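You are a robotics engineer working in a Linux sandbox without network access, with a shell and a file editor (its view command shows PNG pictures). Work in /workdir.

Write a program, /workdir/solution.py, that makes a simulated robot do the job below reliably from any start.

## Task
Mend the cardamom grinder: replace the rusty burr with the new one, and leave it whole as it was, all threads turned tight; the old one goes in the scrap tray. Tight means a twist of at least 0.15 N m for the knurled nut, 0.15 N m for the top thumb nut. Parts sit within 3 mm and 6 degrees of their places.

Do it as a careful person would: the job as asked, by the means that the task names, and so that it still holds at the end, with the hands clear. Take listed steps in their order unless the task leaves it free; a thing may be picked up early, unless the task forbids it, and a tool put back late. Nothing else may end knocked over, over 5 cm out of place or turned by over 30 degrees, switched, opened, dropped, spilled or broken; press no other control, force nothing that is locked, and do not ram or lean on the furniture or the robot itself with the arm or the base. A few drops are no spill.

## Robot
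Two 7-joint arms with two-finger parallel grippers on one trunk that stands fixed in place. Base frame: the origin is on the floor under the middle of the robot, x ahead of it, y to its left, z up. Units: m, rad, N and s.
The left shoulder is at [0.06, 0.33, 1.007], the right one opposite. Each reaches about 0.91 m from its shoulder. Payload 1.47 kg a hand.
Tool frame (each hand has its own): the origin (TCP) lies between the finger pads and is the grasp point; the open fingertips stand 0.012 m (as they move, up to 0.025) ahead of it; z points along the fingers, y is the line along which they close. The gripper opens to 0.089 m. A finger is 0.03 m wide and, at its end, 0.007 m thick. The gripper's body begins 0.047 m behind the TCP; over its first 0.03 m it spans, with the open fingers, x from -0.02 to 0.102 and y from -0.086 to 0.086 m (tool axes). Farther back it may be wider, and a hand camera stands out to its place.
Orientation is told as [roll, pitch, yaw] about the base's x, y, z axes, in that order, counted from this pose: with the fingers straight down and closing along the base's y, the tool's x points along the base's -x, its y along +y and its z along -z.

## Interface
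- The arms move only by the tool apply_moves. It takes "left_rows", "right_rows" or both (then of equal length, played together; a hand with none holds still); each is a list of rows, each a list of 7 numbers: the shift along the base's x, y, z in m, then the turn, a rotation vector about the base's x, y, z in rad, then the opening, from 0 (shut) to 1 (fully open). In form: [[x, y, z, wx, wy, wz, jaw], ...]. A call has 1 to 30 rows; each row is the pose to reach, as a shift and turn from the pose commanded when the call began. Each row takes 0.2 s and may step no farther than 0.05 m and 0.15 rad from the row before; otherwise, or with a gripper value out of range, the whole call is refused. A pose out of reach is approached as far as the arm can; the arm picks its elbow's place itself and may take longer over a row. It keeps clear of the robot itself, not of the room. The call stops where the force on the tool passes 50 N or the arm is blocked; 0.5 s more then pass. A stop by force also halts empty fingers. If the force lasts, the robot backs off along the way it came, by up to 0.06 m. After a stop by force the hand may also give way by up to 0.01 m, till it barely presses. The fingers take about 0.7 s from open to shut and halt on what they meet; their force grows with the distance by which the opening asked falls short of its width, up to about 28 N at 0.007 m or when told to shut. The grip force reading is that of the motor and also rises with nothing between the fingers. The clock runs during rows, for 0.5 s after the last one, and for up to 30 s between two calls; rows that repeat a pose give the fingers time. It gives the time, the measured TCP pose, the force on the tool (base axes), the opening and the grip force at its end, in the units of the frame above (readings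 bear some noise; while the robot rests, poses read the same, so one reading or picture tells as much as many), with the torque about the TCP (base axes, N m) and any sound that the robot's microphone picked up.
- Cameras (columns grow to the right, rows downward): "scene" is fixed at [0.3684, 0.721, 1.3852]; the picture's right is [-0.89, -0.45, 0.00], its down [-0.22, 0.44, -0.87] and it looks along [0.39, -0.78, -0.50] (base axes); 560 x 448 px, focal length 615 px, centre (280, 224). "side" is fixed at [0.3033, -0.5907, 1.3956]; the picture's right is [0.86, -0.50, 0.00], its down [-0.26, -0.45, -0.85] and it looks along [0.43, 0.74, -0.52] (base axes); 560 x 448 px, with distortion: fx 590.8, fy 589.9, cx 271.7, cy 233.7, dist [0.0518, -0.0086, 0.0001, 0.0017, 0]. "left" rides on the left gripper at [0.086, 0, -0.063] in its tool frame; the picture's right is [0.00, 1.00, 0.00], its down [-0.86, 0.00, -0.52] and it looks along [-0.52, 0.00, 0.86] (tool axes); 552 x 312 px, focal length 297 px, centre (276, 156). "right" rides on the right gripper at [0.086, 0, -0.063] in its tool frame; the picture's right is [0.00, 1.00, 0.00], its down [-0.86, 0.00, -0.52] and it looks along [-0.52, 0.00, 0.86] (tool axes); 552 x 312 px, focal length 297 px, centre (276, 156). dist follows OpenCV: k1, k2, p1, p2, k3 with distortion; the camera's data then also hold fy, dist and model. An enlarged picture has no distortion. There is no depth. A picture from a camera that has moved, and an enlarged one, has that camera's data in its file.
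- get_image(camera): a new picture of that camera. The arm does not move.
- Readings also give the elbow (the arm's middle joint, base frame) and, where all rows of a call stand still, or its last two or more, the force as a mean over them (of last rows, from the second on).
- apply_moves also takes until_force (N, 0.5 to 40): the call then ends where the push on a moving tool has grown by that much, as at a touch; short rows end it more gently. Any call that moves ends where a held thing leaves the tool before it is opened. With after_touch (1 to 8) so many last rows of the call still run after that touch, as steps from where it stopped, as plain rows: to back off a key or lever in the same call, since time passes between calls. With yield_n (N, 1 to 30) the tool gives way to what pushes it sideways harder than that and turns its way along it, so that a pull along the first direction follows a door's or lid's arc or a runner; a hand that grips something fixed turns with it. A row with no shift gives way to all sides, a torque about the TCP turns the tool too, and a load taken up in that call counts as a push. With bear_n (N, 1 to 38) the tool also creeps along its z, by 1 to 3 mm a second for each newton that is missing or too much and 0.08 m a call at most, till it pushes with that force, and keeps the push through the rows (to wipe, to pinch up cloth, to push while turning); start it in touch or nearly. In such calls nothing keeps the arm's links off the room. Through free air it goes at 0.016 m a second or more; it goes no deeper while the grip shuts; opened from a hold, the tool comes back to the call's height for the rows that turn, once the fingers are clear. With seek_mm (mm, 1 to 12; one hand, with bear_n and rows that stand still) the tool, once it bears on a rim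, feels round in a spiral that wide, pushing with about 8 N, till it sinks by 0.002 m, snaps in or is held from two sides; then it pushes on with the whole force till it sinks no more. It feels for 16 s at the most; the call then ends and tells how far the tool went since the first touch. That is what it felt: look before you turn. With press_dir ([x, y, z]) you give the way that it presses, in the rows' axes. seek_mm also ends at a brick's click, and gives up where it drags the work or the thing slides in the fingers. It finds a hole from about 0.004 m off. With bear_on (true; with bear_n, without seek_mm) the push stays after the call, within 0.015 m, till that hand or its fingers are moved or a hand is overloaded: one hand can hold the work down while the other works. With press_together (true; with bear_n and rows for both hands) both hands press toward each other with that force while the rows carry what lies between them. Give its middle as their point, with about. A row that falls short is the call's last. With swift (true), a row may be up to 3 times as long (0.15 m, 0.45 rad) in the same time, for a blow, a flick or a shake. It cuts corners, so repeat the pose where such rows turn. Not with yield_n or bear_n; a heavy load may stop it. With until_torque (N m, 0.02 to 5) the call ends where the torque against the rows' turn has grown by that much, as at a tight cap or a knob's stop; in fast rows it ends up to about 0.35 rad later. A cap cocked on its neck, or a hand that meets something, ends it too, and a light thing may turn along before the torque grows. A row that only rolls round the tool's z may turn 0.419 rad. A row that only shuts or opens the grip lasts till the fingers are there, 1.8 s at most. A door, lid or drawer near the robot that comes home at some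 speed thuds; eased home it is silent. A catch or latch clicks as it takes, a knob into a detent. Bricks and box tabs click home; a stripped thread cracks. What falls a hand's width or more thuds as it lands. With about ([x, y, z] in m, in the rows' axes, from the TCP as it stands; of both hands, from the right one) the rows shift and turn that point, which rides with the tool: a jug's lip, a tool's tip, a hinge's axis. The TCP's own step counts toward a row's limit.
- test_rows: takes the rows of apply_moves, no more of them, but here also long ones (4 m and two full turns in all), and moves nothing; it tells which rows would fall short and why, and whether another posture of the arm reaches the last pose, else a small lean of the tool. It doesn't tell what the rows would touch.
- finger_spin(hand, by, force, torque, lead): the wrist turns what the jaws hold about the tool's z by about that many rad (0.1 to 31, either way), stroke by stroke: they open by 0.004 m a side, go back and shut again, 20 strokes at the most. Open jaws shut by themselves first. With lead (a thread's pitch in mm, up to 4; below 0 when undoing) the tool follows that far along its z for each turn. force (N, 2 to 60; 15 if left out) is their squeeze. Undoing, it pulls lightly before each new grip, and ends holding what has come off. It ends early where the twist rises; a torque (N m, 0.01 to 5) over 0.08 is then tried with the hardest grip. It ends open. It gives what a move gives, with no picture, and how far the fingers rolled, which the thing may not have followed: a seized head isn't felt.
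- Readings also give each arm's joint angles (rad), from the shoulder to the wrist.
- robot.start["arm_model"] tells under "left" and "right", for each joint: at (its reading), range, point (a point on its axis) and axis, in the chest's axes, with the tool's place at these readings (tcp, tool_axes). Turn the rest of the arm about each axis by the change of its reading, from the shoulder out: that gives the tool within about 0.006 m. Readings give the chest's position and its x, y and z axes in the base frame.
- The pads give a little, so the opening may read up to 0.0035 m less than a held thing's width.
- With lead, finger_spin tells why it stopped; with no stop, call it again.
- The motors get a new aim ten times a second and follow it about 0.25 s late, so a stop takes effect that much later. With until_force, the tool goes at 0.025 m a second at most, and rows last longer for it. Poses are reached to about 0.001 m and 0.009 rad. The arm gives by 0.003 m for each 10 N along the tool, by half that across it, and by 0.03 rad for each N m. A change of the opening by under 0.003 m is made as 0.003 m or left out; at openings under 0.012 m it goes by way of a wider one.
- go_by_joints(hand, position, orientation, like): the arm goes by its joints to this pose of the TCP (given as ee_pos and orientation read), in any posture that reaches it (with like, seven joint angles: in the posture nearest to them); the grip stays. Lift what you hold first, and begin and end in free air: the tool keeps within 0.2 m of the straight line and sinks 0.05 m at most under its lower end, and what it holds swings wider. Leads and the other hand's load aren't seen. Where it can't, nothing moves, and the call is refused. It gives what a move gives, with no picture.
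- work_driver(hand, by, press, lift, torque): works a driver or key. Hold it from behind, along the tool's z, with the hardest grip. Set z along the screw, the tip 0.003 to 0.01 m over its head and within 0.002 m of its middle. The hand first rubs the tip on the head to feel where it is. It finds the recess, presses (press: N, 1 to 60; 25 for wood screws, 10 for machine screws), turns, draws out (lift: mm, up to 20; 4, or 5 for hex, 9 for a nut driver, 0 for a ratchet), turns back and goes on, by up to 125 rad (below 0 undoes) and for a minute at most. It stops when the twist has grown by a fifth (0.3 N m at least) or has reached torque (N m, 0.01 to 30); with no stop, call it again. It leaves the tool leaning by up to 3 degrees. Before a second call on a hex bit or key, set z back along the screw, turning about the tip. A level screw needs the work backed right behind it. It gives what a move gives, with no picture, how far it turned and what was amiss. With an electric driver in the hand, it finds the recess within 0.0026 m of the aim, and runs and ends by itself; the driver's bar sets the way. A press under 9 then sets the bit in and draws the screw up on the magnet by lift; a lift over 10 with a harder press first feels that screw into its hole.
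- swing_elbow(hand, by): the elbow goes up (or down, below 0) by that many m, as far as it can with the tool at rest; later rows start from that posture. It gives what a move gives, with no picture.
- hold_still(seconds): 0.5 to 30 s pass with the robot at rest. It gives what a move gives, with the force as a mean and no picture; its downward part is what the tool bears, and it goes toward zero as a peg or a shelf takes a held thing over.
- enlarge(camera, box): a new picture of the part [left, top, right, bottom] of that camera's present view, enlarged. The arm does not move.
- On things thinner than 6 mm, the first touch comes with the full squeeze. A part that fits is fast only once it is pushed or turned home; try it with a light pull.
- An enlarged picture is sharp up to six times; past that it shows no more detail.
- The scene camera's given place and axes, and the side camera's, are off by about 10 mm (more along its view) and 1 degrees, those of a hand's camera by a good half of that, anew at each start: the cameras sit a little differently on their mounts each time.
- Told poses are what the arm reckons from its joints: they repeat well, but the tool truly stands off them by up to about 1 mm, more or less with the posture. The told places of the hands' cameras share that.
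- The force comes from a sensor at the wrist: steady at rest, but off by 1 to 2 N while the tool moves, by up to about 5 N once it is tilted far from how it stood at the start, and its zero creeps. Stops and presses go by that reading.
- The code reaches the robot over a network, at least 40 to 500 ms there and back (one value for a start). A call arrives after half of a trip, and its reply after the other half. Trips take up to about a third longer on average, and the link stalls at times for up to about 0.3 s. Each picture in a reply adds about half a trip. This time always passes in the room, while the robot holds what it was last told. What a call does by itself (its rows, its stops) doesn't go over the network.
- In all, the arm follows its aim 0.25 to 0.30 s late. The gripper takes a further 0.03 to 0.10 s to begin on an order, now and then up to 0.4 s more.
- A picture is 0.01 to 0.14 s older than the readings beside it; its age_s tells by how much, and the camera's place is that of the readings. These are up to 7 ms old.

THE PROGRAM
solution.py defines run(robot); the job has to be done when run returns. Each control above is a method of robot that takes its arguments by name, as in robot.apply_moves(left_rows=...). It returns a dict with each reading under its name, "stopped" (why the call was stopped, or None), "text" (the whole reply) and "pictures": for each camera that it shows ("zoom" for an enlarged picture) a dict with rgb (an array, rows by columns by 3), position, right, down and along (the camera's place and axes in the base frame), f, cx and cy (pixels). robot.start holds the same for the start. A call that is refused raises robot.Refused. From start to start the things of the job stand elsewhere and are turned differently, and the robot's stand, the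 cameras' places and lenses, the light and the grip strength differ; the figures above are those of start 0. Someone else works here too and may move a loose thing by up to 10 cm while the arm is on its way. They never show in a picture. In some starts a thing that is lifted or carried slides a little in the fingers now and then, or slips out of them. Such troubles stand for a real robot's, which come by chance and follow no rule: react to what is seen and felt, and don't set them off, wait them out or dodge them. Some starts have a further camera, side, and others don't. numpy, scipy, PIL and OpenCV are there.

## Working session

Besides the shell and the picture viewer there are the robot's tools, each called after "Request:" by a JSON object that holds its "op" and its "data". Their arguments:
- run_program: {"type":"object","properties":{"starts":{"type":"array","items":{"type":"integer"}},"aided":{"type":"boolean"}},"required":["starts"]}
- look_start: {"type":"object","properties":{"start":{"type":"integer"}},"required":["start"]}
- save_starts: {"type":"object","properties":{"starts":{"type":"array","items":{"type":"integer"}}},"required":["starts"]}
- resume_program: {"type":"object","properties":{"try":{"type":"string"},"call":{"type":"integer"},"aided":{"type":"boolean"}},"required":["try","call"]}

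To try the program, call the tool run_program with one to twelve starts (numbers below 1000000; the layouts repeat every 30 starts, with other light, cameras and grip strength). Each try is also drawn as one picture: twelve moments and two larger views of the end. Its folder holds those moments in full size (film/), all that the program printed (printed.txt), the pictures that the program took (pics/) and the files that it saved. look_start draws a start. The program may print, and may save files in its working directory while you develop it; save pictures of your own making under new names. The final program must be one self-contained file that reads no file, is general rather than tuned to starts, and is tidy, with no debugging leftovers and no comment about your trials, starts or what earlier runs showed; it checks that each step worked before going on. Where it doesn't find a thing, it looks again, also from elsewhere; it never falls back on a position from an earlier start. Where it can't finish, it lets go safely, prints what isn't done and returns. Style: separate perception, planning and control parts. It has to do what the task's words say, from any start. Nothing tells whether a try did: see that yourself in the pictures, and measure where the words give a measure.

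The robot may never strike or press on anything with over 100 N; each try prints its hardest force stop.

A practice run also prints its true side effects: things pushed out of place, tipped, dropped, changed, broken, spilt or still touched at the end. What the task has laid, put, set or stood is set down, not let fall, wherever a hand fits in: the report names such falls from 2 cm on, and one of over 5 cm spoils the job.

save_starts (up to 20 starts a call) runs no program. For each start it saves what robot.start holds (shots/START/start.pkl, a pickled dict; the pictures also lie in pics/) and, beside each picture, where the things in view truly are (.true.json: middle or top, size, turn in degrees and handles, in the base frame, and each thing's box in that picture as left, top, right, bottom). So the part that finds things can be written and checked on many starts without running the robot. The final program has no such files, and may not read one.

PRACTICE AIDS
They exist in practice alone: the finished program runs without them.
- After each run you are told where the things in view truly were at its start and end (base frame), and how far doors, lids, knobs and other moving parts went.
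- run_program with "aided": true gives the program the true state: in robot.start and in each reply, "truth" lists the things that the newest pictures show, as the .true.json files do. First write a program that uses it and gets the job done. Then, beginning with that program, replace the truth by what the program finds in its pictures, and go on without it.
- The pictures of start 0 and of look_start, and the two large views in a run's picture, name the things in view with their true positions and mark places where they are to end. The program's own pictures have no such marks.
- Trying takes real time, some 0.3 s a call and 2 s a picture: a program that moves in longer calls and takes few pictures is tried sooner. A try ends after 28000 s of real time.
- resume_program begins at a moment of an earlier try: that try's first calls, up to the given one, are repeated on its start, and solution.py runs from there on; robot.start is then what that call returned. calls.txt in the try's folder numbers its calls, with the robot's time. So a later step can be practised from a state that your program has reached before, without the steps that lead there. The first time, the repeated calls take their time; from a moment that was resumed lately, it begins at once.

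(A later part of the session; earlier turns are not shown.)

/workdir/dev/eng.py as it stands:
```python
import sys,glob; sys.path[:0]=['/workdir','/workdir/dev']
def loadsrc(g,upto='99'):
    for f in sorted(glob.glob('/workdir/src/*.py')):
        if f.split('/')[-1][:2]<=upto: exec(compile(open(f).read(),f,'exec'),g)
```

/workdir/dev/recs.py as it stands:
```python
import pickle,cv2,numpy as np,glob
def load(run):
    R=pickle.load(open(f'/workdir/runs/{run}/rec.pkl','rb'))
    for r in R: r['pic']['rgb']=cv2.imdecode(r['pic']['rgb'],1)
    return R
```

```bash
cd /workdir; cat src/60_job.py
```

```text
# ======================================================================================
# The job
# ======================================================================================

class Job:
    FIRST_GUESS = np.array([0.695, 0.07, 0.74])
    ATTEMPTS, STEPS = 7, 40

    def __init__(self, robot):
        self.arm, self.camera, self.scene = Arm(robot), Camera(robot), Scene()
        self.load = None
        self.yaws = {}
        self.first_views = []
        self.missing = None
        self.scrapped, self.fitted = False, set()

    # ---- Seeing ------------------------------------------------------------------------

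    def dressed(self, view):
        """The view, made to know what of it the fingers and their load hide."""
        self.arm.align(view.tool)
        view.in_the_way = [Thing(finger_solids(self.arm.opening), view.tool)]
        if self.load:
            self.sight_load(view)
        return view

    def look(self, point, radius):
        return self.dressed(self.camera.close_up(self.arm.tool, point, radius))

    def overviews(self):
        """Overviews of the work from one lookout after another, with what has changed in them."""
        scene = self.scene
        for index, pose in enumerate(lookouts(scene.mat.p if scene.mat else self.FIRST_GUESS)):
            if scene.body:
                self.travel(pose, FULL_OPENING)
            else:
                self.arm.unfold(pose)
            view = self.dressed(self.camera.overview())
            if self.first_views:
                view.compare(self.first_views[index], scene.mat.p[2])
            yield view

    def get_bearings(self):
        """Find the grinder, learn from it how the camera sits, and then find the rest."""
        scene = self.scene
        self.arm.clear_other_arm()
        for overview in self.overviews():
            scene.mat, scene.mat_halves = find_mat(overview, self.FIRST_GUESS[2]) or (None, None)
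            fit = scene.mat and find_grinder(overview, scene)
            if borne_out(fit, 0.5):
                break
        else:
            raise Stuck('the grinder is not to be seen')
        scene.body = fit.frame
        self.calibrate_camera()
        bar = plan_shaft_grasp(scene, HOPPER, scene.place_of(HOPPER)).heading
        scene.stack[HOPPER] = Frame.upright(UP * HOPPER.seat, bar - scene.body.yaw)
        self.yaws = {part: frame.yaw for part, frame in scene.stack.items()}
        overview.camera = overview.told * self.camera.mount
        scene.mat, scene.mat_halves = find_mat(overview, scene.body.p[2])
        self.take_stock(overview, [NEW_BURR])
        views = []
        for view in self.overviews():
            if scene.tray is None or NEW_BURR not in scene.loose:
                self.take_stock(view, [] if NEW_BURR in scene.loose else [NEW_BURR])
            views.append(view)
        if scene.tray is None or NEW_BURR not in scene.loose:
            raise Stuck(f'the {"new burr" if scene.tray else "tray"} is not to be seen')
        for view in views:
            view.erase(scene.loose[NEW_BURR].out(NEW_BURR.middle), 0.025)
        self.first_views = views

    def calibrate_camera(self):
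        scene = self.scene
        for _ in range(3):
            sightings = []
            for pose in calibration_poses(scene.body):
                if pose.lean == self.arm.aim.lean == 0 and apart(pose.p, self.arm.aim.p) < 0.003:
                    self.arm.play(self.arm.rolled(pose.heading - self.arm.aim.heading, 0.0))
                else:
                    self.arm.fly([pose], 0.045)
                view = self.look(scene.body.p + UP * 0.12, 0.085)
                fit = track(view, scene.grinder, scene.body, 0.02 if sightings else 0.035,
                            LOOSELY * [1, 1, 2, 0.3, 0.3, 1], rises=span(-0.024, 0.024, 0.006))
                if not sightings:
                    scene.body = Frame.upright(fit.frame.p, fit.frame.yaw)
                    for part in (HOPPER, CRANK):
                        place = fit.frame * scene.stack[part]
                        place = best_yaw(view, part.at(place), place)
                        place = refine(view, part.at, place, STANDING, scene.things([part])).frame
                        scene.stack[part] = Frame.upright(UP * part.seat, place.yaw - fit.frame.yaw)
                if borne_out(fit, 0.5):
                    sightings.append((view, Frame(fit.frame.p, fit.frame.R)))
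            if len(sightings) == 4:
                self.camera.mount, scene.body, miss = calibrate(sightings, scene.grinder)
                if miss < 0.8:
                    return
            fit = find_grinder(next(self.overviews()), scene)
            scene.body = fit.frame if borne_out(fit, 0.5) else scene.body
        raise Stuck('the pictures of the grinder do not agree')

    def take_stock(self, view, wanted):
        """Note where an overview shows the things; wanted is left listing those still to find."""
        scene = self.scene
        fit = track_grinder(view, scene)
        if not borne_out(fit):
            fit = find_grinder(view, scene)
        if borne_out(fit):
            scene.body = Frame.upright((*fit.frame.p[:2], scene.mat.p[2]), fit.frame.yaw)
        scene.tray = find_tray(view, scene.mat.p[2]) or scene.tray
        for part in [part for part in scene.loose if part not in wanted]:
            fit = track_loose(view, scene, part, 0.004)
            if fit.count > 45 and fit.support < 0.45:
                scene.forget(part)
                wanted.append(part)
        for part in list(wanted):
            fit = find_loose(view, scene, part, scene.mat.p, 0.42)
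            if evidence(fit) > 1.6:
                scene.loose[part] = fit.frame
                wanted.remove(part)

    def survey(self, part=None):
        """Look over the work from one place after another, till all is accounted for."""
        self.scene.forget(part)
        wanted = [part] if part else []
        for view in self.overviews():
            self.scene.surprises = []
            self.take_stock(view, wanted)
            if not wanted:
                return
        if part in wanted:
            raise Lost(part)

    def sight_grinder(self, view, covers=()):
        fit = track_grinder(view, self.scene, covers)
        if not borne_out(fit, 0.5):
            self.survey()
            raise Mishap('the grinder was not where it had been')
        self.scene.body = fit.frame

    def sight_on_shaft(self, part):
        """Look at a part from over the shaft; note and tell whether it is on it."""
        scene = self.scene
        expected = scene.stack.get(part, Frame.upright(UP * part.seat, self.yaws.get(part, 0.0)))
        grasp = plan_shaft_grasp(scene, part, scene.body * expected)
        self.travel(self.over_shaft(grasp), part.opening)
        view = self.look(scene.body.p + UP * max(part.seat, 0.09), 0.062)
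        self.sight_grinder(view, [] if part in scene.stack else part.at(scene.body * expected))
        fit = track_on_shaft(view, scene, part, expected.p[2] - 0.002, expected.p[2] + 0.002,
                             scene.body.yaw + expected.yaw, 0.4)
        if not borne_out(fit, 0.75):
            anywhere = track_on_shaft(view, scene, part, part.seat - 0.002, SHAFT_TOP,
                                      scene.body.yaw, np.pi)
            fit = max(fit, anywhere, key=evidence)
        there = borne_out(fit, 0.55 if part in scene.stack else 0.72)
        scene.forget(part)
        if there:
            scene.stack[part] = frame = scene.body.inverse() * fit.frame
            if part.solids is BURR and frame.p[2] < part.seat + 0.008:
                frame.p[2] = part.seat  # seen from straight above, its height hardly shows
        return there

    def sight_loose(self, part):
        """Look at a loose part from close by; note and tell whether it is there."""
        scene = self.scene
        middle = scene.loose[part].out(part.middle)
        outline = scene.loose[part].out(part.surface)
        view = self.look((outline.min(0) + outline.max(0)) / 2, 0.06)
        fit = track_loose(view, scene, part, 0.008)
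        if not borne_out(fit, 0.8):
            found = find_loose(view, scene, part, middle, 0.045)
            fit = max([fit, found] if borne_out(found, 0.65) else [fit], key=evidence)
        scene.forget(part)
        if borne_out(fit):
            scene.loose[part] = fit.frame
        return borne_out(fit)

    def sight_load(self, view):
        """Measure how the held part sits in the fingers."""
        view.in_the_way = [Thing(finger_solids(self.arm.opening), view.tool)]
        fit = track_held(view, self.load)
        if borne_out(fit, 0.45):
            self.load = self.load._replace(in_hand=view.tool.inverse() * fit.frame)
        view.in_the_way += self.load.part.at(view.tool * self.load.in_hand)

    def yaw_error(self, part):
        """Look how far a part would be turned from how it was, once its nut is tightened."""
        scene = self.scene
        known = scene.stack[part]
        self.rise()
        if not self.sight_on_shaft(part):
            scene.stack[part] = known
        turned = scene.stack[part].yaw - self.yaws[part] - DRAG.get(part, (0, 0))[1]
        return (turned + part.period / 2) % part.period - part.period / 2

    # ---- Moving about ------------------------------------------------------------------

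    def travel(self, goal, opening=None):
        """Go to a pose round or over the things; with a part in hand, low and gently.

        The hand feels its way down to a goal that is not known to be clear.
        """
        arm, goal = self.arm, within_reach(goal)
        if arm.wound_up and not self.load and abs(goal.lean - arm.aim.lean) > 0.05:
            self.unwind()
        if self.load:
            points, margin, gap, step = self.load.points, 0.014, 0.012, 0.024
        else:
            widths = np.linspace(arm.opening, opening, 2 + int(abs(opening - arm.opening) / 0.025))
            points = np.vstack([hand_points(width) for width in widths])
            margin, gap, step = 0.020, 0.020, 0.036
            if opening > arm.jaw + 0.02:
                self.rise()
            arm.jaw = opening
        terrain = Terrain(self.scene, self.scene.obstacles())
        doubtful = max(0.0, terrain.lift(goal.frame.out(points) - goal.p, goal.p, 0.002))
        above = within_reach(goal.shifted(UP * doubtful))
        arm.fly(plan_path(terrain, points, arm.aim, above, margin, gap), step)
        if doubtful and arm.lower(goal, 6) > 0.004:
            arm.fly([above], 0.012)
            raise Mishap('something is in the way')

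    def rise(self, height=0.0):
        """Draw the open fingers straight up, out of the things and at least to this height."""
        arm, terrain = self.arm, Terrain(self.scene, self.scene.obstacles(), known=0.2)
        cloud = arm.aim.frame.out(hand_points(arm.opening)) - arm.aim.p
        lift = max(terrain.lift(cloud, arm.aim.p, 0.020) + 0.015, height - arm.aim.p[2])
        if lift > 0:
            arm.fly([within_reach(arm.aim.shifted(UP * lift * s)) for s in (0.5, 1)], 0.03)

    def unwind(self):
        """Give the arm its usual posture again. With the wrist straight the hand hardly swings."""
        arm = self.arm
        high = arm.aim.at_height(max(arm.aim.p[2], self.scene.mat.p[2] + 0.30))
        straight = Pose(high.p, azimuth(high.p), 0.9)
        if arm.move([high, straight], 0.024):
            raise Mishap('the hand met something on its way')
        arm.unfold(straight)

    def over_shaft(self, pose):
        return pose.at_height(self.scene.body.p[2] + 0.208)

    def working_lean(self, part):
        frame = self.scene.body * Frame.upright(UP * part.seat, self.yaws.get(part, 0.0))
        return plan_shaft_grasp(self.scene, part, frame).lean

    # ---- Taking and putting ------------------------------------------------------------

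    def reach_down(self, part, frame, grasp):
        """Bring the open fingers down round a part."""
        tips = grasp.frame.out(hand_points(self.arm.jaw))[:, 2].min()
        near = frame.out(part.surface)
        near = near[np.linalg.norm((near - grasp.p)[:, :2], axis=1) < 0.045]
        self.arm.fly([grasp.shifted(UP * (near[:, 2].max() - tips + 0.004))], 0.03)
        if self.arm.lower(grasp) > 0.003:
            raise Mishap('the fingers met something')

    def hold(self, part, frame, handle, serves=True):
        """Note a part as held; the jaws have brought its handle to their middle."""
        self.scene.forget(part)
        if not part.period and frame.tilt < 0.2:
            frame = frame.moved(spin=UP * (self.arm.aim.heading - frame.yaw))
        in_hand = self.arm.tool.inverse() * frame
        aside = in_hand.out(np.array([handle.x, 0, (handle.low + handle.high) / 2]))[1]
        self.load = Load(part, in_hand.moved((0, -aside, 0)), handle.width, serves)

    def take_off(self, part):
        """Take a part off the shaft."""
        arm, scene = self.arm, self.scene
        if not self.sight_on_shaft(part):
            raise Mishap('it is not on the shaft')
        frame = scene.place_of(part)
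        if part.pitch:
            frame = Frame.upright((*scene.body.p[:2], frame.p[2]))
        grasp = plan_shaft_grasp(scene, part, frame)
        self.reach_down(part, frame, grasp)
        if part.pitch:
            turns = THREAD_TURNS - max(0.0, scene.stack[part].p[2] - part.seat - MM) / part.pitch
            arm.unscrew(part, turns)
            frame = Frame.upright(frame.p + arm.aim.p - grasp.p)
        else:
            unloaded = arm.force
            arm.shut_on(part.width)
            arm.yield_sideways(unloaded)
        self.hold(part, frame, part.handles[0])
        top = arm.aim.shifted(UP * (scene.body.p[2] + OVER_SHAFT - frame.p[2]))
        arm.fly([top], 0.012)

    def pick_up(self, part):
        """Pick up a loose part, looking for it anew whenever it is not where it was."""
        arm, scene = self.arm, self.scene
        for _ in range(6):
            pick = part in scene.loose and plan_pick(scene, part, self.working_lean(part))
            if not pick:
                self.survey(part)
                pick = plan_pick(scene, part, self.working_lean(part))
            if not pick:
                raise Lost(part)
            frame = scene.loose[part]
            hover = pick.pose.shifted(UP * (HOVER - min(part.grip, 0.02)))
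            self.travel(hover, pick.handle.width + SLACK)
            if not self.sight_loose(part):
                scene.decoys.append(frame.out(part.middle))
                continue
            seen = scene.loose[part]
            swing = wrap(part.bearing(seen) - part.bearing(frame))
            if np.linalg.norm(seen.p - frame.p) < 0.004 and abs(swing) < 0.1:
                break
        else:
            raise Mishap('it is not where it seemed to be')
        scene.decoys = []
        grasp = Pose(seen.p + turn(UP * swing) @ (pick.pose.p - frame.p),
                     pick.pose.heading + swing, pick.pose.lean)
        self.reach_down(part, seen, grasp)
        arm.shut_on(pick.handle.width)
        self.hold(part, seen, pick.handle, pick.serves)
        arm.fly([within_reach(arm.aim.shifted(UP * rise)) for rise in (0.025, 0.05)], 0.016)

    def set_down(self, spot, ground):
        """Put the held part down on a spot, if the ground there has the colour that it should."""
        arm, scene, part = self.arm, self.scene, self.load.part
        heading = easiest(spot.yaw - self.load.askew, spot.foot)
        self.travel(self.load.resting_pose(spot.foot, heading).shifted(
            UP * 0.062 - 0.02 * level(heading)))
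        view = self.look(spot.foot + UP * 0.03, 0.07)
        footprint = Frame.upright(*spot).out(underside(part.surface) * [1, 1, 0])
        around = np.vstack([footprint + shift for shift in circle(0.005, 4)]
                           + [spot.foot + circle(part.width / 2 + 0.014, 24)])
        around = around[scene.on_mat(around, 0.003)]
        known = scene.things() if ground is is_blue else scene.grinder(scene.body)
        if ground_flaws(view, ground, around, known) > 3 + 4 * len(scene.surprises) ** 2:
            scene.surprises.append(spot.foot)
            raise Mishap('the place for it had changed')
        pose = self.load.resting_pose(spot.foot, heading)
        self.travel(pose.shifted(UP * 0.012))
        for _ in range(3):
            if arm.lower(pose.shifted(-UP * 0.005), 2.5) < 0.008:
                break
        else:
            arm.move([pose.shifted(UP * 0.06)], 0.012)
            scene.surprises.append(spot.foot)
            raise Mishap('something is under it')
        frame = self.let_go()
        scene.loose[part] = Frame.upright((*frame.p[:2], spot.foot[2]), frame.yaw)
        self.rise(arm.aim.p[2] + 0.05)
        if not self.sight_loose(part):
            raise Mishap('it does not stay where it was put')

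    def let_go(self):
        """Open the fingers; tells where the part was."""
        load, self.load = self.load, None
        frame = self.arm.tool * load.in_hand
        self.arm.open(load.width + SLACK)
        return frame

    def park(self):
        """Put the held part on the mat, leaving room for those still to come off."""
        scene, part = self.scene, self.load.part
        later = [other for other in ABOVE_BURR if other in scene.stack and RUSTY_BURR in scene.stack]
        for parts in (later + [part], [part]):
            spot = plan_parking(scene, self.load, {other: self.working_lean(other) for other in parts})
            if spot:
                return self.set_down(spot, is_blue)
        raise Stuck(f'there is no room on the mat for the {part.name}')

    def insertion_pose(self, height, yaw):
        """The pose that holds the part on the shaft's axis with its foot at this height."""
        load, body = self.load, self.scene.body
        heading = max(shaft_headings(self.scene, load.part, body.yaw + yaw - load.askew),
                      key=lambda h: min(0.002, spare_reach(*load.pose(body.p + UP * OVER_SHAFT, h))))
        return load.pose(body.p + UP * height, heading)

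    def slide_down(self, height, yaw):
        """Lower the held part from over the shaft to this height. Tells whether it got there."""
        arm = self.arm
        goal = self.insertion_pose(height - 0.003, yaw)
        for attempt in range(5):
            if arm.lower(goal) < 0.0047:
                return True
            foot = (arm.tool * self.load.in_hand).p
            self.sight_load(self.camera.close_up(arm.tool, foot + self.load.part.middle, 0.05))
            goal = goal.at_height(self.insertion_pose(height - 0.003, yaw).p[2])
            if attempt and arm.tool.p[2] - goal.p[2] > 0.0047:
                arm.seek()
                goal = arm.aim.at_height(goal.p[2])
        return False

    def put_on(self, yaw):
        """Slide the held part down the shaft to its seat, or start a nut on its thread."""
        arm, scene, part = self.arm, self.scene, self.load.part
        rest = part.seat + THREAD_TURNS * part.pitch
        self.travel(self.insertion_pose(OVER_SHAFT + 0.008, yaw))
        for _ in range(2):
            self.sight_grinder(self.look(scene.body.p + UP * 0.15, 0.06))
            arm.fly([within_reach(self.insertion_pose(SHAFT_TOP + 0.004, yaw))], 0.012)
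            if self.slide_down(rest, yaw) and (not part.pitch or self.start_thread()):
                frame = self.let_go()
                scene.stack[part] = Frame.upright(UP * rest, frame.yaw - scene.body.yaw)
                return
            height = self.insertion_pose(OVER_SHAFT + 0.002, yaw).p[2]
            arm.fly([arm.aim.at_height(height)], 0.012)
        self.load = self.load._replace(serves=False)
        raise Mishap('it does not go onto the shaft')

    def start_thread(self):
        """Give the held nut a part of a turn about its own axis. Tells whether it has taken."""
        arm, load = self.arm, self.load
        foot = (arm.aim.frame * load.in_hand).p - UP * 0.7 * MM
        arm.move([load.pose(foot, arm.aim.heading - angle) for angle in span(0, 1.2, 0.25)], 0.003)
        return arm.tug()

    def reach_for_nut(self, nut):
        """Bring the open fingers round a nut that is on the shaft."""
        arm, scene = self.arm, self.scene
        frame = Frame(scene.body.p + UP * scene.stack[nut].p[2])
        grasp = grasp_pose(nut, frame.p, azimuth(frame.p), 0.0)
        if np.linalg.norm(arm.aim.p - grasp.p) > 0.012:
            self.travel(self.over_shaft(grasp), nut.opening)
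            self.reach_down(nut, frame, grasp)
        else:
            arm.fly([grasp._replace(heading=arm.aim.heading)], 0.003)

    def swing(self, part, nut, angle):
        """Turn the part under a loose nut: the fingers straddle the nut and push the part's spoke."""
        arm, scene = self.arm, self.scene
        opening, sense = nut.width + 0.009, np.sign(angle)
        spoke = next(solid for solid in part.solids if isinstance(solid, Block))
        corner = np.array([FINGER_HALF, opening / 2])
        idle = np.arctan2(corner[1], corner[0]) - np.arcsin(spoke.high[1] / np.linalg.norm(corner))
        frame = scene.place_of(part)
        heading = min((easiest(frame.yaw + flip, frame.p) for flip in (0, np.pi)),
                      key=lambda h: abs(h + sense * idle - azimuth(frame.p)))
        tips = scene.body.p + UP * (part.seat + spoke.high[2] - 0.005)
        pose = pinch(tips, opening, heading, 0.0)
        self.travel(self.over_shaft(pose), opening)
        self.reach_down(nut, scene.place_of(nut), pose)
        arm.play(arm.rolled(sense * idle + angle, 0.0, 0.1), until_torque=0.1)
        arm.play(arm.rolled(-sense * 0.3, 0.0))
        self.rise()

    def crank_round(self, angle):
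        """Turn the crank a little way by its knob."""
        arm, frame, knob = self.arm, self.scene.place_of(CRANK), CRANK.handles[-1]
        poses = plan_cranking(frame, knob, angle)
        self.travel(self.over_shaft(poses[0]), knob.width + SLACK)
        self.reach_down(CRANK, frame, poses[0])
        arm.shut_on(knob.width)
        arm.move(poses[1:], 0.003, until_force=8)
        arm.open(knob.width + SLACK)
        self.rise()

    def square_up(self, part, nut):
        """Turn the part under a loose nut to how it was."""
        for _ in range(4):
            error = self.yaw_error(part)
            if abs(error) < 0.03:
                return
            if part is CRANK:
                self.crank_round(-np.clip(error, -0.8, 0.8))
            else:
                self.swing(part, nut, -np.clip(error, -0.8, 0.8))

    def fasten(self, nut):
        """Run a nut down, see to it that the part under it is turned as it was, and tighten it."""
        arm, scene, under = self.arm, self.scene, ABOVE_BURR[ABOVE_BURR.index(nut) - 1]
        for last in (False, False, False, True):
            self.reach_for_nut(nut)
            arm.run_down(nut, (scene.stack[nut].p[2] - nut.seat) / nut.pitch - 0.2)
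            arm.open(nut.opening)
            scene.stack[nut] = Frame(UP * nut.seat)
            error = self.yaw_error(under)
            self.reach_for_nut(nut)
            if abs(error) < 0.06 or last:
                break
            arm.loosen(nut)
            scene.stack[nut] = Frame(UP * (nut.seat + nut.pitch / 2))
            self.square_up(under, nut)
        twist = arm.tighten(nut)
        arm.open(nut.opening)
        if twist < TIGHT:
            raise Mishap(f'it bore a twist of only {twist:.2f} N m')
        print(f'The {nut.name} is tight: {twist:.2f} N m.')

    def take(self, part):
        """Get the part into the fingers, in any way."""
        if part in self.scene.stack:
            self.take_off(part)
        elif not self.load:
            self.pick_up(part)

    # ---- The steps ---------------------------------------------------------------------

    def remove(self, part):
        """Take a part off the grinder, or from wherever it has fallen, and put it on the mat."""
        self.fitted.discard(part)
        self.take(part)
        self.park()
        if self.scene.surprises:
            self.survey()

    def find(self, part):
        """Try once more to get the missing part, and put it on the mat."""
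        try:
            self.remove(part)
        except Lost:
            raise Stuck(f'the {part.name} cannot be got at') from None
        self.missing = None

    def scrap(self, part):
        if self.load and self.scene.surprises:
            self.park()
        if self.scene.surprises:
            self.survey()
        self.take(part)
        spot = plan_scrapping(self.scene, self.load)
        if spot is None:
            raise Stuck('the tray is out of reach')
        self.set_down(spot, is_red)
        self.scrapped = True

    def seated(self, part, slack=0.0):
        """Whether a part was seen on its seat. The crank droops there till its nut is on."""
        frame = self.scene.stack.get(part)
        rise, tilt = (0.0055, 0.2) if part is CRANK else (0.003 + slack, 0.08)
        return (frame is not None and -0.003 < frame.p[2] - part.seat < rise
                and apart(frame.p, (0, 0)) < 0.003 and frame.tilt < tilt)

    def fit(self, part):
        if not self.seated(part, THREAD_TURNS * part.pitch):
            for _ in range(5):
                self.take(part)
                if self.load.serves:
                    break
                self.park()
            else:
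                raise Mishap('it could not be gripped the right way')
            self.put_on(self.yaws.get(part, 0.0) + sum(DRAG.get(part, ())))
        if part.pitch:
            self.fasten(part)
        self.rise()
        if not (self.sight_on_shaft(part) and self.seated(part)):
            raise Mishap('it does not sit on its seat')
        self.fitted.add(part)

    def check(self, part):
        """See that the scrapped part still lies in the tray."""
        scene = self.scene
        if not self.load:
            self.survey()
        if part not in scene.loose or not scene.in_tray(scene.loose[part].out(part.middle)):
            self.scrapped = False
            self.scrap(part)

    def recover(self, part, mishap):
        """Find out how things stand after a mishap."""
        arm, scene = self.arm, self.scene
        if isinstance(mishap, Slipped):
            self.load = None
            scene.forget(part)
        if self.load:
            if arm.wound_up:
                self.unwind()
            return
        arm.open(min(FULL_OPENING, max(arm.opening, part.width) + 0.013))
        if arm.wound_up:
            self.unwind()
        self.rise()
        if part in scene.loose:
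            self.survey()
        elif not self.sight_on_shaft(part):
            self.survey(part)

    def persist(self, step, part):
        """Carry out a step, trying again after each mishap. Tells whether the part is still there."""
        mishap = None
        for _ in range(self.ATTEMPTS):
            try:
                if mishap:
                    self.recover(part, mishap)
                step(part)
                return True
            except Mishap as trouble:
                print(f'Trouble with the {part.name}: {trouble}.')
                mishap = trouble
            except Lost:
                print(f'The {part.name} is out of sight or out of reach.')
                self.missing = part
                return False
        raise Stuck(f'the {part.name} gave trouble again and again')

    def due(self):
        """The next step and its part. A missing part may lie in the hopper, so that comes off."""
        on_shaft = [part for part in ABOVE_BURR if part in self.scene.stack]
        if self.missing:
            covered = HOPPER in on_shaft and self.missing.seat > HOPPER.seat
            return (self.remove, on_shaft[-1]) if covered else (self.find, self.missing)
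        if not self.scrapped and on_shaft and not self.fitted:
            return self.remove, on_shaft[-1]
        if not self.scrapped:
            return self.scrap, RUSTY_BURR
        to_fit = [part for part in (NEW_BURR, *ABOVE_BURR) if part not in self.fitted]
        return (self.fit, to_fit[0]) if to_fit else (self.check, RUSTY_BURR)

    def work(self):
        self.get_bearings()
        for _ in range(self.STEPS):
            step, part = self.due()
            if self.persist(step, part) and step == self.check:
                return
        raise Stuck('things keep going astray')

    def undone(self):
        return ([] if self.scrapped else ['scrap the rusty burr']) + [
            f'fit the {part.name}' for part in (NEW_BURR, *ABOVE_BURR) if part not in self.fitted]

    def withdraw(self):
        """Put down what is held and take the hand away from the work."""
        if self.load:
            self.park()
        if self.scene.body:
            self.arm.open(self.arm.opening + 0.013)
            self.rise()
            self.travel(next(lookouts(self.scene.mat.p)), FULL_OPENING)


def run(robot):
    job = Job(robot)
    for stage in (job.work, job.withdraw):
        try:
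            stage()
        except (Mishap, Stuck, robot.Refused) as reason:
            print(f'Stopped: {reason}.')
    undone = job.undone()
    print('Not done: ' + ', '.join(undone) + '.' if undone else 'The grinder is mended.')
```

```bash
cd /workdir; ls dev runs; cat dev/ed.py dev/harness.py dev/x_slip.py; cat dev/t_drop.py dev/t_one.py; cat lg.sh
```

```text
dev:
aided.py
ba.py
dims.py
e1.py
e2.py
e3.py
e4.py
e5.py
ed.py
eng.py
harness.py
kin.py
layouts.py
lib0.py
lib1.py
mkresume.py
mounts.pkl
recs.py
show.py
t_adj.py
t_cal.py
t_chg.py
t_col.py
t_col2.py
t_drop.py
t_hand.py
t_held.py
t_lie.py
t_mc.py
t_neg.py
t_one.py
t_plan.py
t_shaft.py
t_tum.py
v1.py
v2.py
x_hand.py
x_inj.py
x_resume.py
x_slip.py
x_stop.py
x_survey.py
x_thread.py

runs:
003_start0
004_start23
005_start23
006_start23
007_start0
007_start23
008_start23
009_start1
009_start23
009_start5
010_start0
010_start12
010_start23
011_start0
011_start22
011_start4
012_start1
012_start10
012_start16
012_start19
012_start2
012_start21
012_start26
012_start27
012_start3
012_start4
012_start5
012_start8
013_start1
014_start1
015_start1
016_start1
017_start1
018_start1
019_start1
020_start1
021_start7
022_start1
023_start0
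023_start23
023_start5
024_start5
025_start0
025_start31
025_start33
025_start42
025_start5
026_start100
026_start101
026_start31
027_start102
027_start103
027_start104
027_start105
027_start106
027_start107
027_start108
027_start109
027_start110
027_start111
027_start112
027_start113
028_start113
029_start113
030_start114
030_start115
030_start116
030_start117
030_start118
030_start119
030_start120
030_start121
030_start122
030_start123
030_start124
030_start125
import re
def sub(p,a,b,n=1):
    p='/workdir/'+p; s=open(p).read()
    assert s.count(a)>=1,('NOT FOUND',p,a[:60])
    assert n==0 or s.count(a)==n,('COUNT',s.count(a),p,a[:60])
    open(p,'w').write(s.replace(a,b))
def redef(p,name,new,indent=''):
    "replace the def/class `name` (at this indent) by new text"
    p='/workdir/'+p; L=open(p).read().split('\n')
    i=[k for k,l in enumerate(L) if re.match(indent+r'(def|class) '+name+r'\b',l)]; assert len(i)==1,(name,i); i=i[0]
    j=i+1
    while j<len(L) and (not L[j].strip() or len(L[j])-len(L[j].lstrip())>len(indent)): j+=1
    while not L[j-1].strip(): j-=1
    if not new.strip():
        while j<len(L) and not L[j].strip(): j+=1
    L[i:j]=new.strip('\n').split('\n') if new.strip() else []; open(p,'w').write('\n'.join(L))
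def meth(p,name,new): redef(p,name,new,'    ')
G,M,E,F,P,C,J=['src/%s.py'%n for n in ('10_geometry','20_models','30_edges','32_finding','40_planning','50_control','60_job')]


# ------------------------------------------------------------------ dev harness
import pickle, sys, time, traceback, inspect
_run = run
_N = {'cardamom grinder body': None, 'top thumb nut': THUMB_NUT, 'grinder crank': CRANK, 'knurled nut': KNURLED_NUT,
      'grinder hopper': HOPPER, 'grinding ring': RING, 'rusty burr': RUSTY_BURR, 'new burr': NEW_BURR}
_NAME = {v: k for k, v in _N.items()}
_C = {p: np.array([0.0305 * (p is CRANK), 0, {CRANK: .030, HOPPER: .058, KNURLED_NUT: .01}.get(p, p.height) / 2]) for p in _NAME if p}
class Spy:
    def __init__(s, robot):
        s.r, s.start, s.Refused = robot, robot.start, robot.Refused
        s.T = {t['name']: t for t in robot.start.get('truth', [])}; s.rec = []; s.job = None; s.last = {}; s.n = 0; s.t = 0; s.cpu = time.process_time()
    def where(s):
        return '>'.join(f.function for f in inspect.stack(0)[::-1] if f.function in WHERE)[-48:]
    def cmp(s, part, f):
        t = s.T.get(_NAME[part])
        if not t or not AIDED: return np.round(f.p, 4), round(np.degrees(f.yaw), 1), round(np.degrees(f.tilt), 1)
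        c = f.out(_C[part]) if part else f.p
        e = (c - t['centre']) * 1000
        if not part: e[2] = (c[2] - .737) * 1000
        return f"e={np.round(e, 1)} yaw={np.degrees(f.yaw):.1f}/{t['yaw']} tilt={np.degrees(f.tilt):.1f}/{t['tilt']}"
    def diffs(s):
        j = s.job; sc = j.scene
        now = {None: sc.body} if sc.body else {}
        now.update(sc.loose)
        if sc.body: now.update(sc.stack)
        for p, f in now.items():
            if s.last.get(p) is not f:
                s.last[p] = f; print('      ~', p.name if p else 'body', 'stack' if p in sc.stack else '', s.cmp(p, sc.place_of(p) if p else f), np.round(f.p * 1000, 1) if p in sc.stack else '')
        if j.load and s.last.get('load') is not j.load:
            s.last['load'] = j.load; print('      ~ load', j.load.part.name, np.round(j.load.in_hand.p * 1000, 1), s.cmp(j.load.part, j.arm.tool * j.load.in_hand))
    def __getattr__(s, name):
        fn = getattr(s.r, name)
        def call(**k):
            s.diffs(); cpu = time.process_time() - s.cpu; s.n += 1
            r = fn(**k); j = s.job; s.t = r.get('time', s.t)
            old = dict(s.T)
            for t in r.get('truth', []): s.T[t['name']] = t
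            if r.get('pictures'):
                pic = dict(list(r['pictures'].values())[0]); pic['rgb'] = cv2.imencode('.jpg', pic['rgb'], [cv2.IMWRITE_JPEG_QUALITY, 98, cv2.IMWRITE_JPEG_SAMPLING_FACTOR, cv2.IMWRITE_JPEG_SAMPLING_FACTOR_444])[1]
                fr = lambda f: f and (f.p, f.R)
                s.rec.append(dict(tag=s.where(), n=s.n, pic=pic, w=j.arm.opening, T=dict(s.T), mount=fr(j.camera.mount), load=j.load and (j.load.part.name, fr(j.load.in_hand)),
                    body=fr(j.scene.body), mat=fr(j.scene.mat), halves=j.scene.mat_halves, tray=fr(j.scene.tray), stack={p.name: fr(f) for p, f in j.scene.stack.items()}, loose={p.name: fr(f) for p, f in j.scene.loose.items()}))
                print(f'{s.n} pic{len(s.rec) - 1} {s.where()}' + (f' cpu={cpu:.1f}' if cpu > .5 else ''))
            elif 'left_ee_pos' in r:
                ex = [l[:60] for l in r['text'].split('\n') if l and not l.startswith(('left', 'right_', 'time', 'chest'))]
                ch = [f"{n[-5:]}{t['centre'] if 'centre' in t else t['top']}y{t['yaw']:.0f}t{t.get('tilt')}" for n, t in s.T.items() if n in old and t != old[n] and (n in _N or n == 'scrap tray')]
                print(f"{s.n} t={s.t} {s.where()} r{len(k.get('left_rows', []))} p={r['left_ee_pos']} q7={','.join('%.1f' % q for q in r['left_joint angles'][4:])} F={r['left_force']} Mz={r['left_moment'][2]} w={r['left_grip_width']}", *ch, *ex, f'cpu={cpu:.1f}' if cpu > .5 else '')
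            s.cpu = time.process_time(); return r
        return call
WHERE = {n for c in (Job, Arm) for n in vars(c)} - {'play', 'move', 'persist', 'work', 'look', 'take', '__init__', 'fly'}
def _logged(name):
    f = globals()[name]
    def g(*a, **k):
        r = f(*a, **k)
        if isinstance(r, Fit): print(f'      {name} sup={r.support:.2f} n={r.count}')
        elif name == 'calibrate': print('      mount', np.round(r[0].p * 1000, 1), np.round(np.degrees(Rotation.from_matrix(r[0].R).as_rotvec()), 2), 'miss', round(r[2], 2))
        elif name == 'plan_pick': print('      pick', r and (np.round(r.pose.p, 3), round(r.pose.heading, 2), r.pose.lean, float(r.handle.width), r.serves))
        else: print('     ', name, r if not isinstance(r, dict) else {p.name: (np.round(v.foot[:2], 3).tolist(), round(v.heading, 2)) for p, v in r.items()})
        return r
    globals()[name] = g
for _n in ('track', 'find_loose', 'find_grinder', 'calibrate', 'plan_parking', 'plan_scrapping', 'ground_flaws', 'plan_pick'): _logged(_n)
SNAPS = {}; RESUME = None
_PN = {p.name: p for p in _NAME if p}
def _fr(f): return f and (f.p.tolist(), f.R.tolist())
def _snap(j):
    sc, a = j.scene, j.arm
    return dict(n=a.robot.n, body=_fr(sc.body), mat=_fr(sc.mat), tray=_fr(sc.tray), halves=sc.mat_halves.tolist(), stack={p.name: _fr(f) for p, f in sc.stack.items()},
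        loose={p.name: _fr(f) for p, f in sc.loose.items()}, mount=_fr(j.camera.mount), gains=j.camera.gains.tolist(), aim=(a.aim.p.tolist(), float(a.aim.heading), float(a.aim.lean)), drift=a.drift.tolist(), jaw=float(a.jaw),
        yaws={p.name: y for p, y in j.yaws.items()}, scrapped=j.scrapped, fitted=[p.name for p in j.fitted], T=a.robot.T, f=j.camera.whole.f)
def _restore(j):
    S = RESUME; sc, a = j.scene, j.arm; F = lambda x: x and Frame(*x)
    sc.body, sc.mat, sc.tray, sc.mat_halves = F(S['body']), F(S['mat']), F(S['tray']), np.array(S['halves'])
    sc.stack = {_PN[n]: F(f) for n, f in S['stack'].items()}; sc.loose = {_PN[n]: F(f) for n, f in S['loose'].items()}
    j.camera.mount, j.camera.gains = F(S['mount']), np.array(S['gains']); a.aim = Pose(np.array(S['aim'][0]), *S['aim'][1:]); a.drift = np.array(S['drift']); a.jaw = S['jaw']
    j.yaws = {_PN[n]: y for n, y in S['yaws'].items()}; j.scrapped = S['scrapped']; j.fitted = {_PN[n] for n in S['fitted']}; a.robot.T.update(S['T']); a.robot.n += S['n']
    j.first_views = list(j.overviews())
    for v in j.first_views:
        for p, f in sc.loose.items(): v.erase(f.out(p.middle), p.radius + .01)
_persist = Job.persist
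def _persist2(j, step, part):
    key = f'{step.__name__} {part.name}'
    SNAPS[key] = _snap(j); print('##', key, 'call', j.arm.robot.n); return _persist(j, step, part)
Job.persist = _persist2
def run(robot):
    global AIDED
    AIDED = 'truth' in robot.start
    out = sys.stdout; sys.stdout = open('log.txt', 'w', buffering=1); np.set_printoptions(suppress=True, precision=4)
    spy = Spy(robot)
    if RESUME:
        spy.start = dict(robot.hold_still(seconds=.5), pictures=robot.get_image(camera='left')['pictures']); spy.n = 2; Job.get_bearings = _restore
    init = Job.__init__
    def init2(self, r): spy.job = self; init(self, r)
    Job.__init__ = init2
    try: _run(spy); spy.diffs()
    except Exception: traceback.print_exc(file=sys.stdout); traceback.print_exc(file=out, limit=-2)
    pickle.dump(spy.rec, open('rec.pkl', 'wb')); pickle.dump(SNAPS, open('snaps.pkl', 'wb')); sys.stdout.close(); sys.stdout = out
    print(*[l[:110] for l in open('log.txt') if l.startswith(('Trouble', 'Stopped', 'Not done', 'The '))][-2:], 't =', spy.t, sep='')

# ---- practice only: let parts go in mid-carry
_P, _MAX, _SALT = 0.3, 3, 1
class Slippy:
    def __init__(s, r, spy):
        s.r, s.spy, s.left = r, spy, _MAX
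        s.rng = np.random.default_rng([_SALT, int(r.start['pictures']['left']['rgb'].sum())])
    def __getattr__(s, n): return getattr(s.r, n)
    def apply_moves(s, **k):
        j = s.spy.job; rows = k.get('left_rows')
        if rows and j.load and j.arm.gripped and len(rows) >= 5 and len(k) == 1 and 'travel' in s.spy.where() and s.left and s.rng.random() < _P:
            i = s.rng.integers(0, len(rows) - 2); s.left -= 1
            rows = [list(r) for r in rows[:i + 3]]
            for r in rows[i:]: r[6] = (j.load.width + 0.006) / 0.089
            print(f'The INJ drop {j.load.part.name} at', np.round(j.arm.aim.p + rows[i + 1][:3] - j.scene.body.p, 2))
            s.r.apply_moves(left_rows=rows)
            r = s.r.apply_moves(left_rows=[[0] * 7]); r['stopped'] = 'injected'
            return r
        return s.r.apply_moves(**k)
_spy_init = Spy.__init__
def _spy_init2(s, robot):
    _spy_init(s, robot); s.r = Slippy(robot, s)
Spy.__init__ = _spy_init2
"t_drop.py RUN... : every search for a part that has left the fingers, redone offline"
from dims import *
import time,re
from multiprocessing import Pool
NAME={v:k for k,v in PARTS.items()}
def one(run):
    R=load(run); L=open(f'/workdir/runs/{run}/log.txt').read().split('\n'); part=None; out=[]; ims=[]; c4=0
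    for l in L:
        m=re.match(r'Trouble with the (.*): it left',l)
        if m: part=BYNAME[m[1]]; k=0; c4=0
        if 'shut_on' in l: part=None
        m=re.match(r'\d+ pic(\d+) (\S+)',l)
        if not(m and part): continue
        i=int(m[1]); whole='overviews' in m[2]
        if whole:
            c4+=1
            if c4%4!=1 or k>4: continue
        elif 'sight_loose' not in m[2]: continue
        r=R[i+3*whole]; t=r['T'][NAME[part]]
        if t['tilt']<15 and not ALL: continue
        v=view_of(R,i,whole); sc=scene_of(r); sc.forget(part); c=np.array(t['centre'])
        if whole: v.compare(view_of(R,8+4*k,True),.737); k+=1
        t0=time.time(); guess=Frame(*r['loose'][part.name]).out(part.middle) if part.name in r['loose'] else c
        f=find_loose(v,sc,part,sc.mat.p if whole else guess,.42 if whole else .045)
        if f is None: out.append(f'{run[-8:]} {i} {part.name} None seen={v.shows(v.project(c))}'); continue
        cc=f.frame.out(np.array([.0305*(part is CRANK),0,part.height/2]))
        out.append(f"{run[-8:]} {i}{'o'*whole} {part.name} sup {f.support:.2f} n {f.count} ev {evidence(f):.1f} e {np.round((cc-c)*1e3)} tilt {np.degrees(f.frame.tilt):.0f}/{t['tilt']} {time.time()-t0:.1f}s")
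        if f.count:
            im=overlay(v,part.at(f.frame),k=2); u=(v.project(cc)*2).astype(int); h=int(2*max(.024,part.radius*1.2)/v.pixel_size(f.frame.p))
            im=cv2.resize(cv2.getRectSubPix(im,(2*h,2*h),tuple(float(x) for x in np.clip(u,0,v.size*2-1))),(170,170),interpolation=cv2.INTER_AREA); cv2.putText(im,f'{run[-3:]}:{i}',(2,14),0,.5,(0,255,255),1); ims.append(im)
    return out,ims
ALL='all' in sys.argv
R=Pool(2).map(one,[a for a in sys.argv[1:] if a!='all'],1); ims=sum((r[1] for r in R),[])
print(*sum((r[0] for r in R),[]),sep='\n')
if ims: mont(ims,'/tmp/a.png',9,170)
from dims import *
ims=[]
for run,i,whole,ref in (('030_start121',48,1,8),('030_start114',33,1,8),('030_start121',56,0,0),('025_start31',59,0,0),('025_start31',60,0,0),('025_start31',39,1,8)):
    R=load(run); r=R[i+3*whole]; v=view_of(R,i,whole); sc=scene_of(r); sc.forget(CRANK); t=(R[-1] if run<'03' else r)['T']['grinder crank']; c=np.array(t['centre']); print(t)
    best=None
    for lie in CRANK.tumbles:
        for yaw in np.radians(t['yaw'])+np.array([0.]):
            f=Frame.upright((0,0,.737),yaw)*lie; f=f.moved((c-f.out(np.array([.0305,0,.015])))*[1,1,0])
            fit=track(v,CRANK.at,f,.004,LYING,sc.things())
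            if best is None or evidence(fit)>evidence(best): best=fit
    f=best; w=[warmth(sample(v.rgb,v.project(p[None]))).round(2) for p,_ in CRANK.patches(f.frame)]
    print(run,i,f.support,f.count,np.degrees(f.frame.tilt),w,sc.in_body(f.frame.out(CRANK.surface)).sum())
    cc=f.frame.out(np.array([.0305,0,.015])); im=overlay(v,CRANK.at(f.frame),sc.things(),k=3); u=(v.project(cc)*3); h=int(3*.055/v.pixel_size(cc))
    ims.append(cv2.resize(cv2.getRectSubPix(im,(2*h,2*h),tuple(float(x) for x in np.clip(u,0,v.size*3-1))),(480,480),interpolation=cv2.INTER_AREA))
mont(ims,'/tmp/a.png',3,480)
#!/bin/sh
# lg.sh run [from-pattern] : compact log without the strokes
sed -n "/${2:-##}/,\$p" /workdir/runs/$1/log.txt | grep -v 'unscrew\|run_down>regrip' | sed 's/stopped in row \([0-9]*\) (left hand)/STOP\1/; s/the force on the tool changed/force/; s/ q7=[^ ]*//; s/[a-z_]*>\([a-z_]*>[a-z_]* \)/\1/; s/[a-z_]*>\([a-z_]*>[a-z_]* \)/\1/; s/[a-z_]*>\([a-z_]*>[a-z_]* \)/\1/; s/, / /g; s/\([^0-9]\)0\./\1./g; s/   */ /g' | cut -c1-${3:-170}
```

```bash
cd /workdir; cat dev/dims.py | head -60; cat dev/t_neg.py | head -40; grep -n "warm" src/*.py dev/t_*.py | cut -c1-170
```

```text
from eng import *; loadsrc(globals(),'40')
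from recs import load; from mont import mont; import pickle,sys
np.set_printoptions(suppress=True,precision=2,linewidth=170)
PARTS={'top thumb nut':THUMB_NUT,'grinder crank':CRANK,'knurled nut':KNURLED_NUT,'grinder hopper':HOPPER,'grinding ring':RING,'rusty burr':RUSTY_BURR,'new burr':NEW_BURR}
BYNAME={p.name:p for p in PARTS.values()}
def tframe(T,n):
    t=T[n]; c=np.array(t['centre'],float); y=np.radians(t['yaw'])
    if n=='cardamom grinder body': c[2]=0.737; return Frame.upright(c,y)
    R=turn(UP*y)
    if n=='grinder crank':
        R=R@turn([0,np.radians(t['tilt']),0]); return Frame(c-R@[0.0305,0,0.015],R)
    return Frame(c-UP*PARTS[n].height/2,R)
def mosaic(R,i):
    t=[R[i+k]['pic'] for k in range(4)]
    return {**t[0],'rgb':np.vstack([np.hstack([t[0]['rgb'],t[1]['rgb']]),np.hstack([t[2]['rgb'],t[3]['rgb']])])}
def scene_of(r):
    sc=Scene(); F=lambda x:x and Frame(*x)
    sc.body,sc.mat,sc.tray,sc.mat_halves=F(r['body']),F(r['mat']),F(r['tray']),r['halves']
    sc.stack={BYNAME[n]:F(f) for n,f in r['stack'].items()}; sc.loose={BYNAME[n]:F(f) for n,f in r['loose'].items()}
    return sc
def view_of(R,i,whole=False):
    r=R[i]; v=View(mosaic(R,i) if whole else r['pic'],Frame(*r['mount']),white_balance(mosaic(R,0)['rgb']))
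    v.in_the_way=[Thing(finger_solids(r['w']),v.tool)]
    return v
def overlay(view,things,others=(),k=2,tag=''):
    im=cv2.resize(((np.clip(view.rgb/255,0,1)**.7)*255).astype(np.uint8)[:,:,::-1],None,fx=k,fy=k,interpolation=cv2.INTER_CUBIC)
    if things:
        P,Tn=visible_edges(view,things,others); n,o,f=nearest_edges(view,P,Tn,2.)
        for u,ok in zip(view.project(P),f&(abs(o)<1.3)): cv2.circle(im,tuple(int(x) for x in np.clip((u+.5)*k*8-4,-1e5,1e5)),10,(0,255,0) if ok else (0,0,255),-1,cv2.LINE_AA,3)
    cv2.putText(im,tag,(3,22),0,.8,(0,255,255),2); return im
from dims import *
run=sys.argv[1]; R=load(run)
order=[RING,HOPPER,KNURLED_NUT,CRANK,THUMB_NUT]
for i,r in enumerate(R):
    if not r['tag'].endswith('sight_on_shaft'): continue
    sc=scene_of(r); v=view_of(R,i); out=[]
    for p in [NEW_BURR,RUSTY_BURR]+order:
        if p in sc.stack or any(q.seat>p.seat for q in sc.stack): continue
        f=track_on_shaft(v,sc,p,p.seat-.002,p.seat+.002,sc.body.yaw,.4); g=track_on_shaft(v,sc,p,p.seat-.002,SHAFT_TOP,sc.body.yaw,np.pi)
        out.append(f'{p.name[:7]} {f.support:.2f}/{g.support:.2f}'+('c' if in_colour(v,p,g).support else ''))
        if len(out)>2: break
    top=max(sc.stack,key=lambda p:(p.seat,p is RING)); f=track_on_shaft(v,sc,top,top.seat-.002,SHAFT_TOP,sc.body.yaw,np.pi)
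    print(i,'top',top.name,f'{f.support:.2f} {in_colour(v,top,f).support:.2f} z{(f.frame.p[2]-sc.body.p[2]-top.seat)*1000:.1f}','|',*out)
src/20_models.py:99:    face: a circle (radius, height) on its top that shows its colour, which is warm or grey.
src/20_models.py:106:    def __init__(self, name, solids, seat, handles, face, warm,
src/20_models.py:108:        self.name, self.solids, self.warm, self.leans = name, solids, warm, leans
src/20_models.py:127:        """Groups of points that show its colours from above, and whether each is warm."""
src/20_models.py:130:        return [(face, self.warm)] + [(knob + circle(0.004, 8), True) for knob in knobs]
src/20_models.py:155:         warm=warm, leans=(0.66,), tumbles=[(99, 0, 0), (180, 0, 0)])
src/20_models.py:156:    for name, warm in (('rusty burr', True), ('new burr', False)))
src/20_models.py:160:    seat=68, handles=[(0, 10.8, 22, 45.5)], face=(19, 22), warm=False, leans=(0.66,),
src/20_models.py:169:    warm=True, leans=(0.0, 0.15, 0.3), tumbles=[(69, 0, 0), (88, 0, 0), (180, 0, 0)], period=np.pi)
src/20_models.py:173:    seat=134, handles=[(0, 1.5, 9.8, 33)], face=(11, 9.8), warm=False, tumbles=[(90, 0, 0)],
src/20_models.py:182:    face=(7, 11.8), warm=False, tumbles=[(90, 1.6, -1.6), (-90, 1.6, 1.6)], period=2 * np.pi)
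src/20_models.py:186:    seat=156, handles=[(0, 1.8, 15, 24)], face=(4, 21), warm=True,
src/32_finding.py:18:def warmth(rgb):
src/32_finding.py:24:    return (warmth(rgb) < -0.12) & (rgb[..., 2] > 1.08 * rgb[..., 1])
src/32_finding.py:32:def colour_suits(view, faces, warm):
src/32_finding.py:33:    """For each row of points, whether enough of them have a warm colour, or else a grey one."""
src/32_finding.py:36:    tint = warmth(rgb)
src/32_finding.py:37:    right = tint > 0.16 if warm else np.abs(tint) < 0.16
src/32_finding.py:153:    for points, warm in part.patches(fit.frame):
src/32_finding.py:155:        if shown.sum() > 2 and not colour_suits(view, points[None, shown], warm)[0]:
src/32_finding.py:202:        some = places[np.concatenate([colour_suits(view, batch[:, None] + face, part.warm)
dev/t_col2.py:6:    w=warmth(v.rgb)
dev/t_one.py:11:    f=best; w=[warmth(sample(v.rgb,v.project(p[None]))).round(2) for p,_ in CRANK.patches(f.frame)]
```

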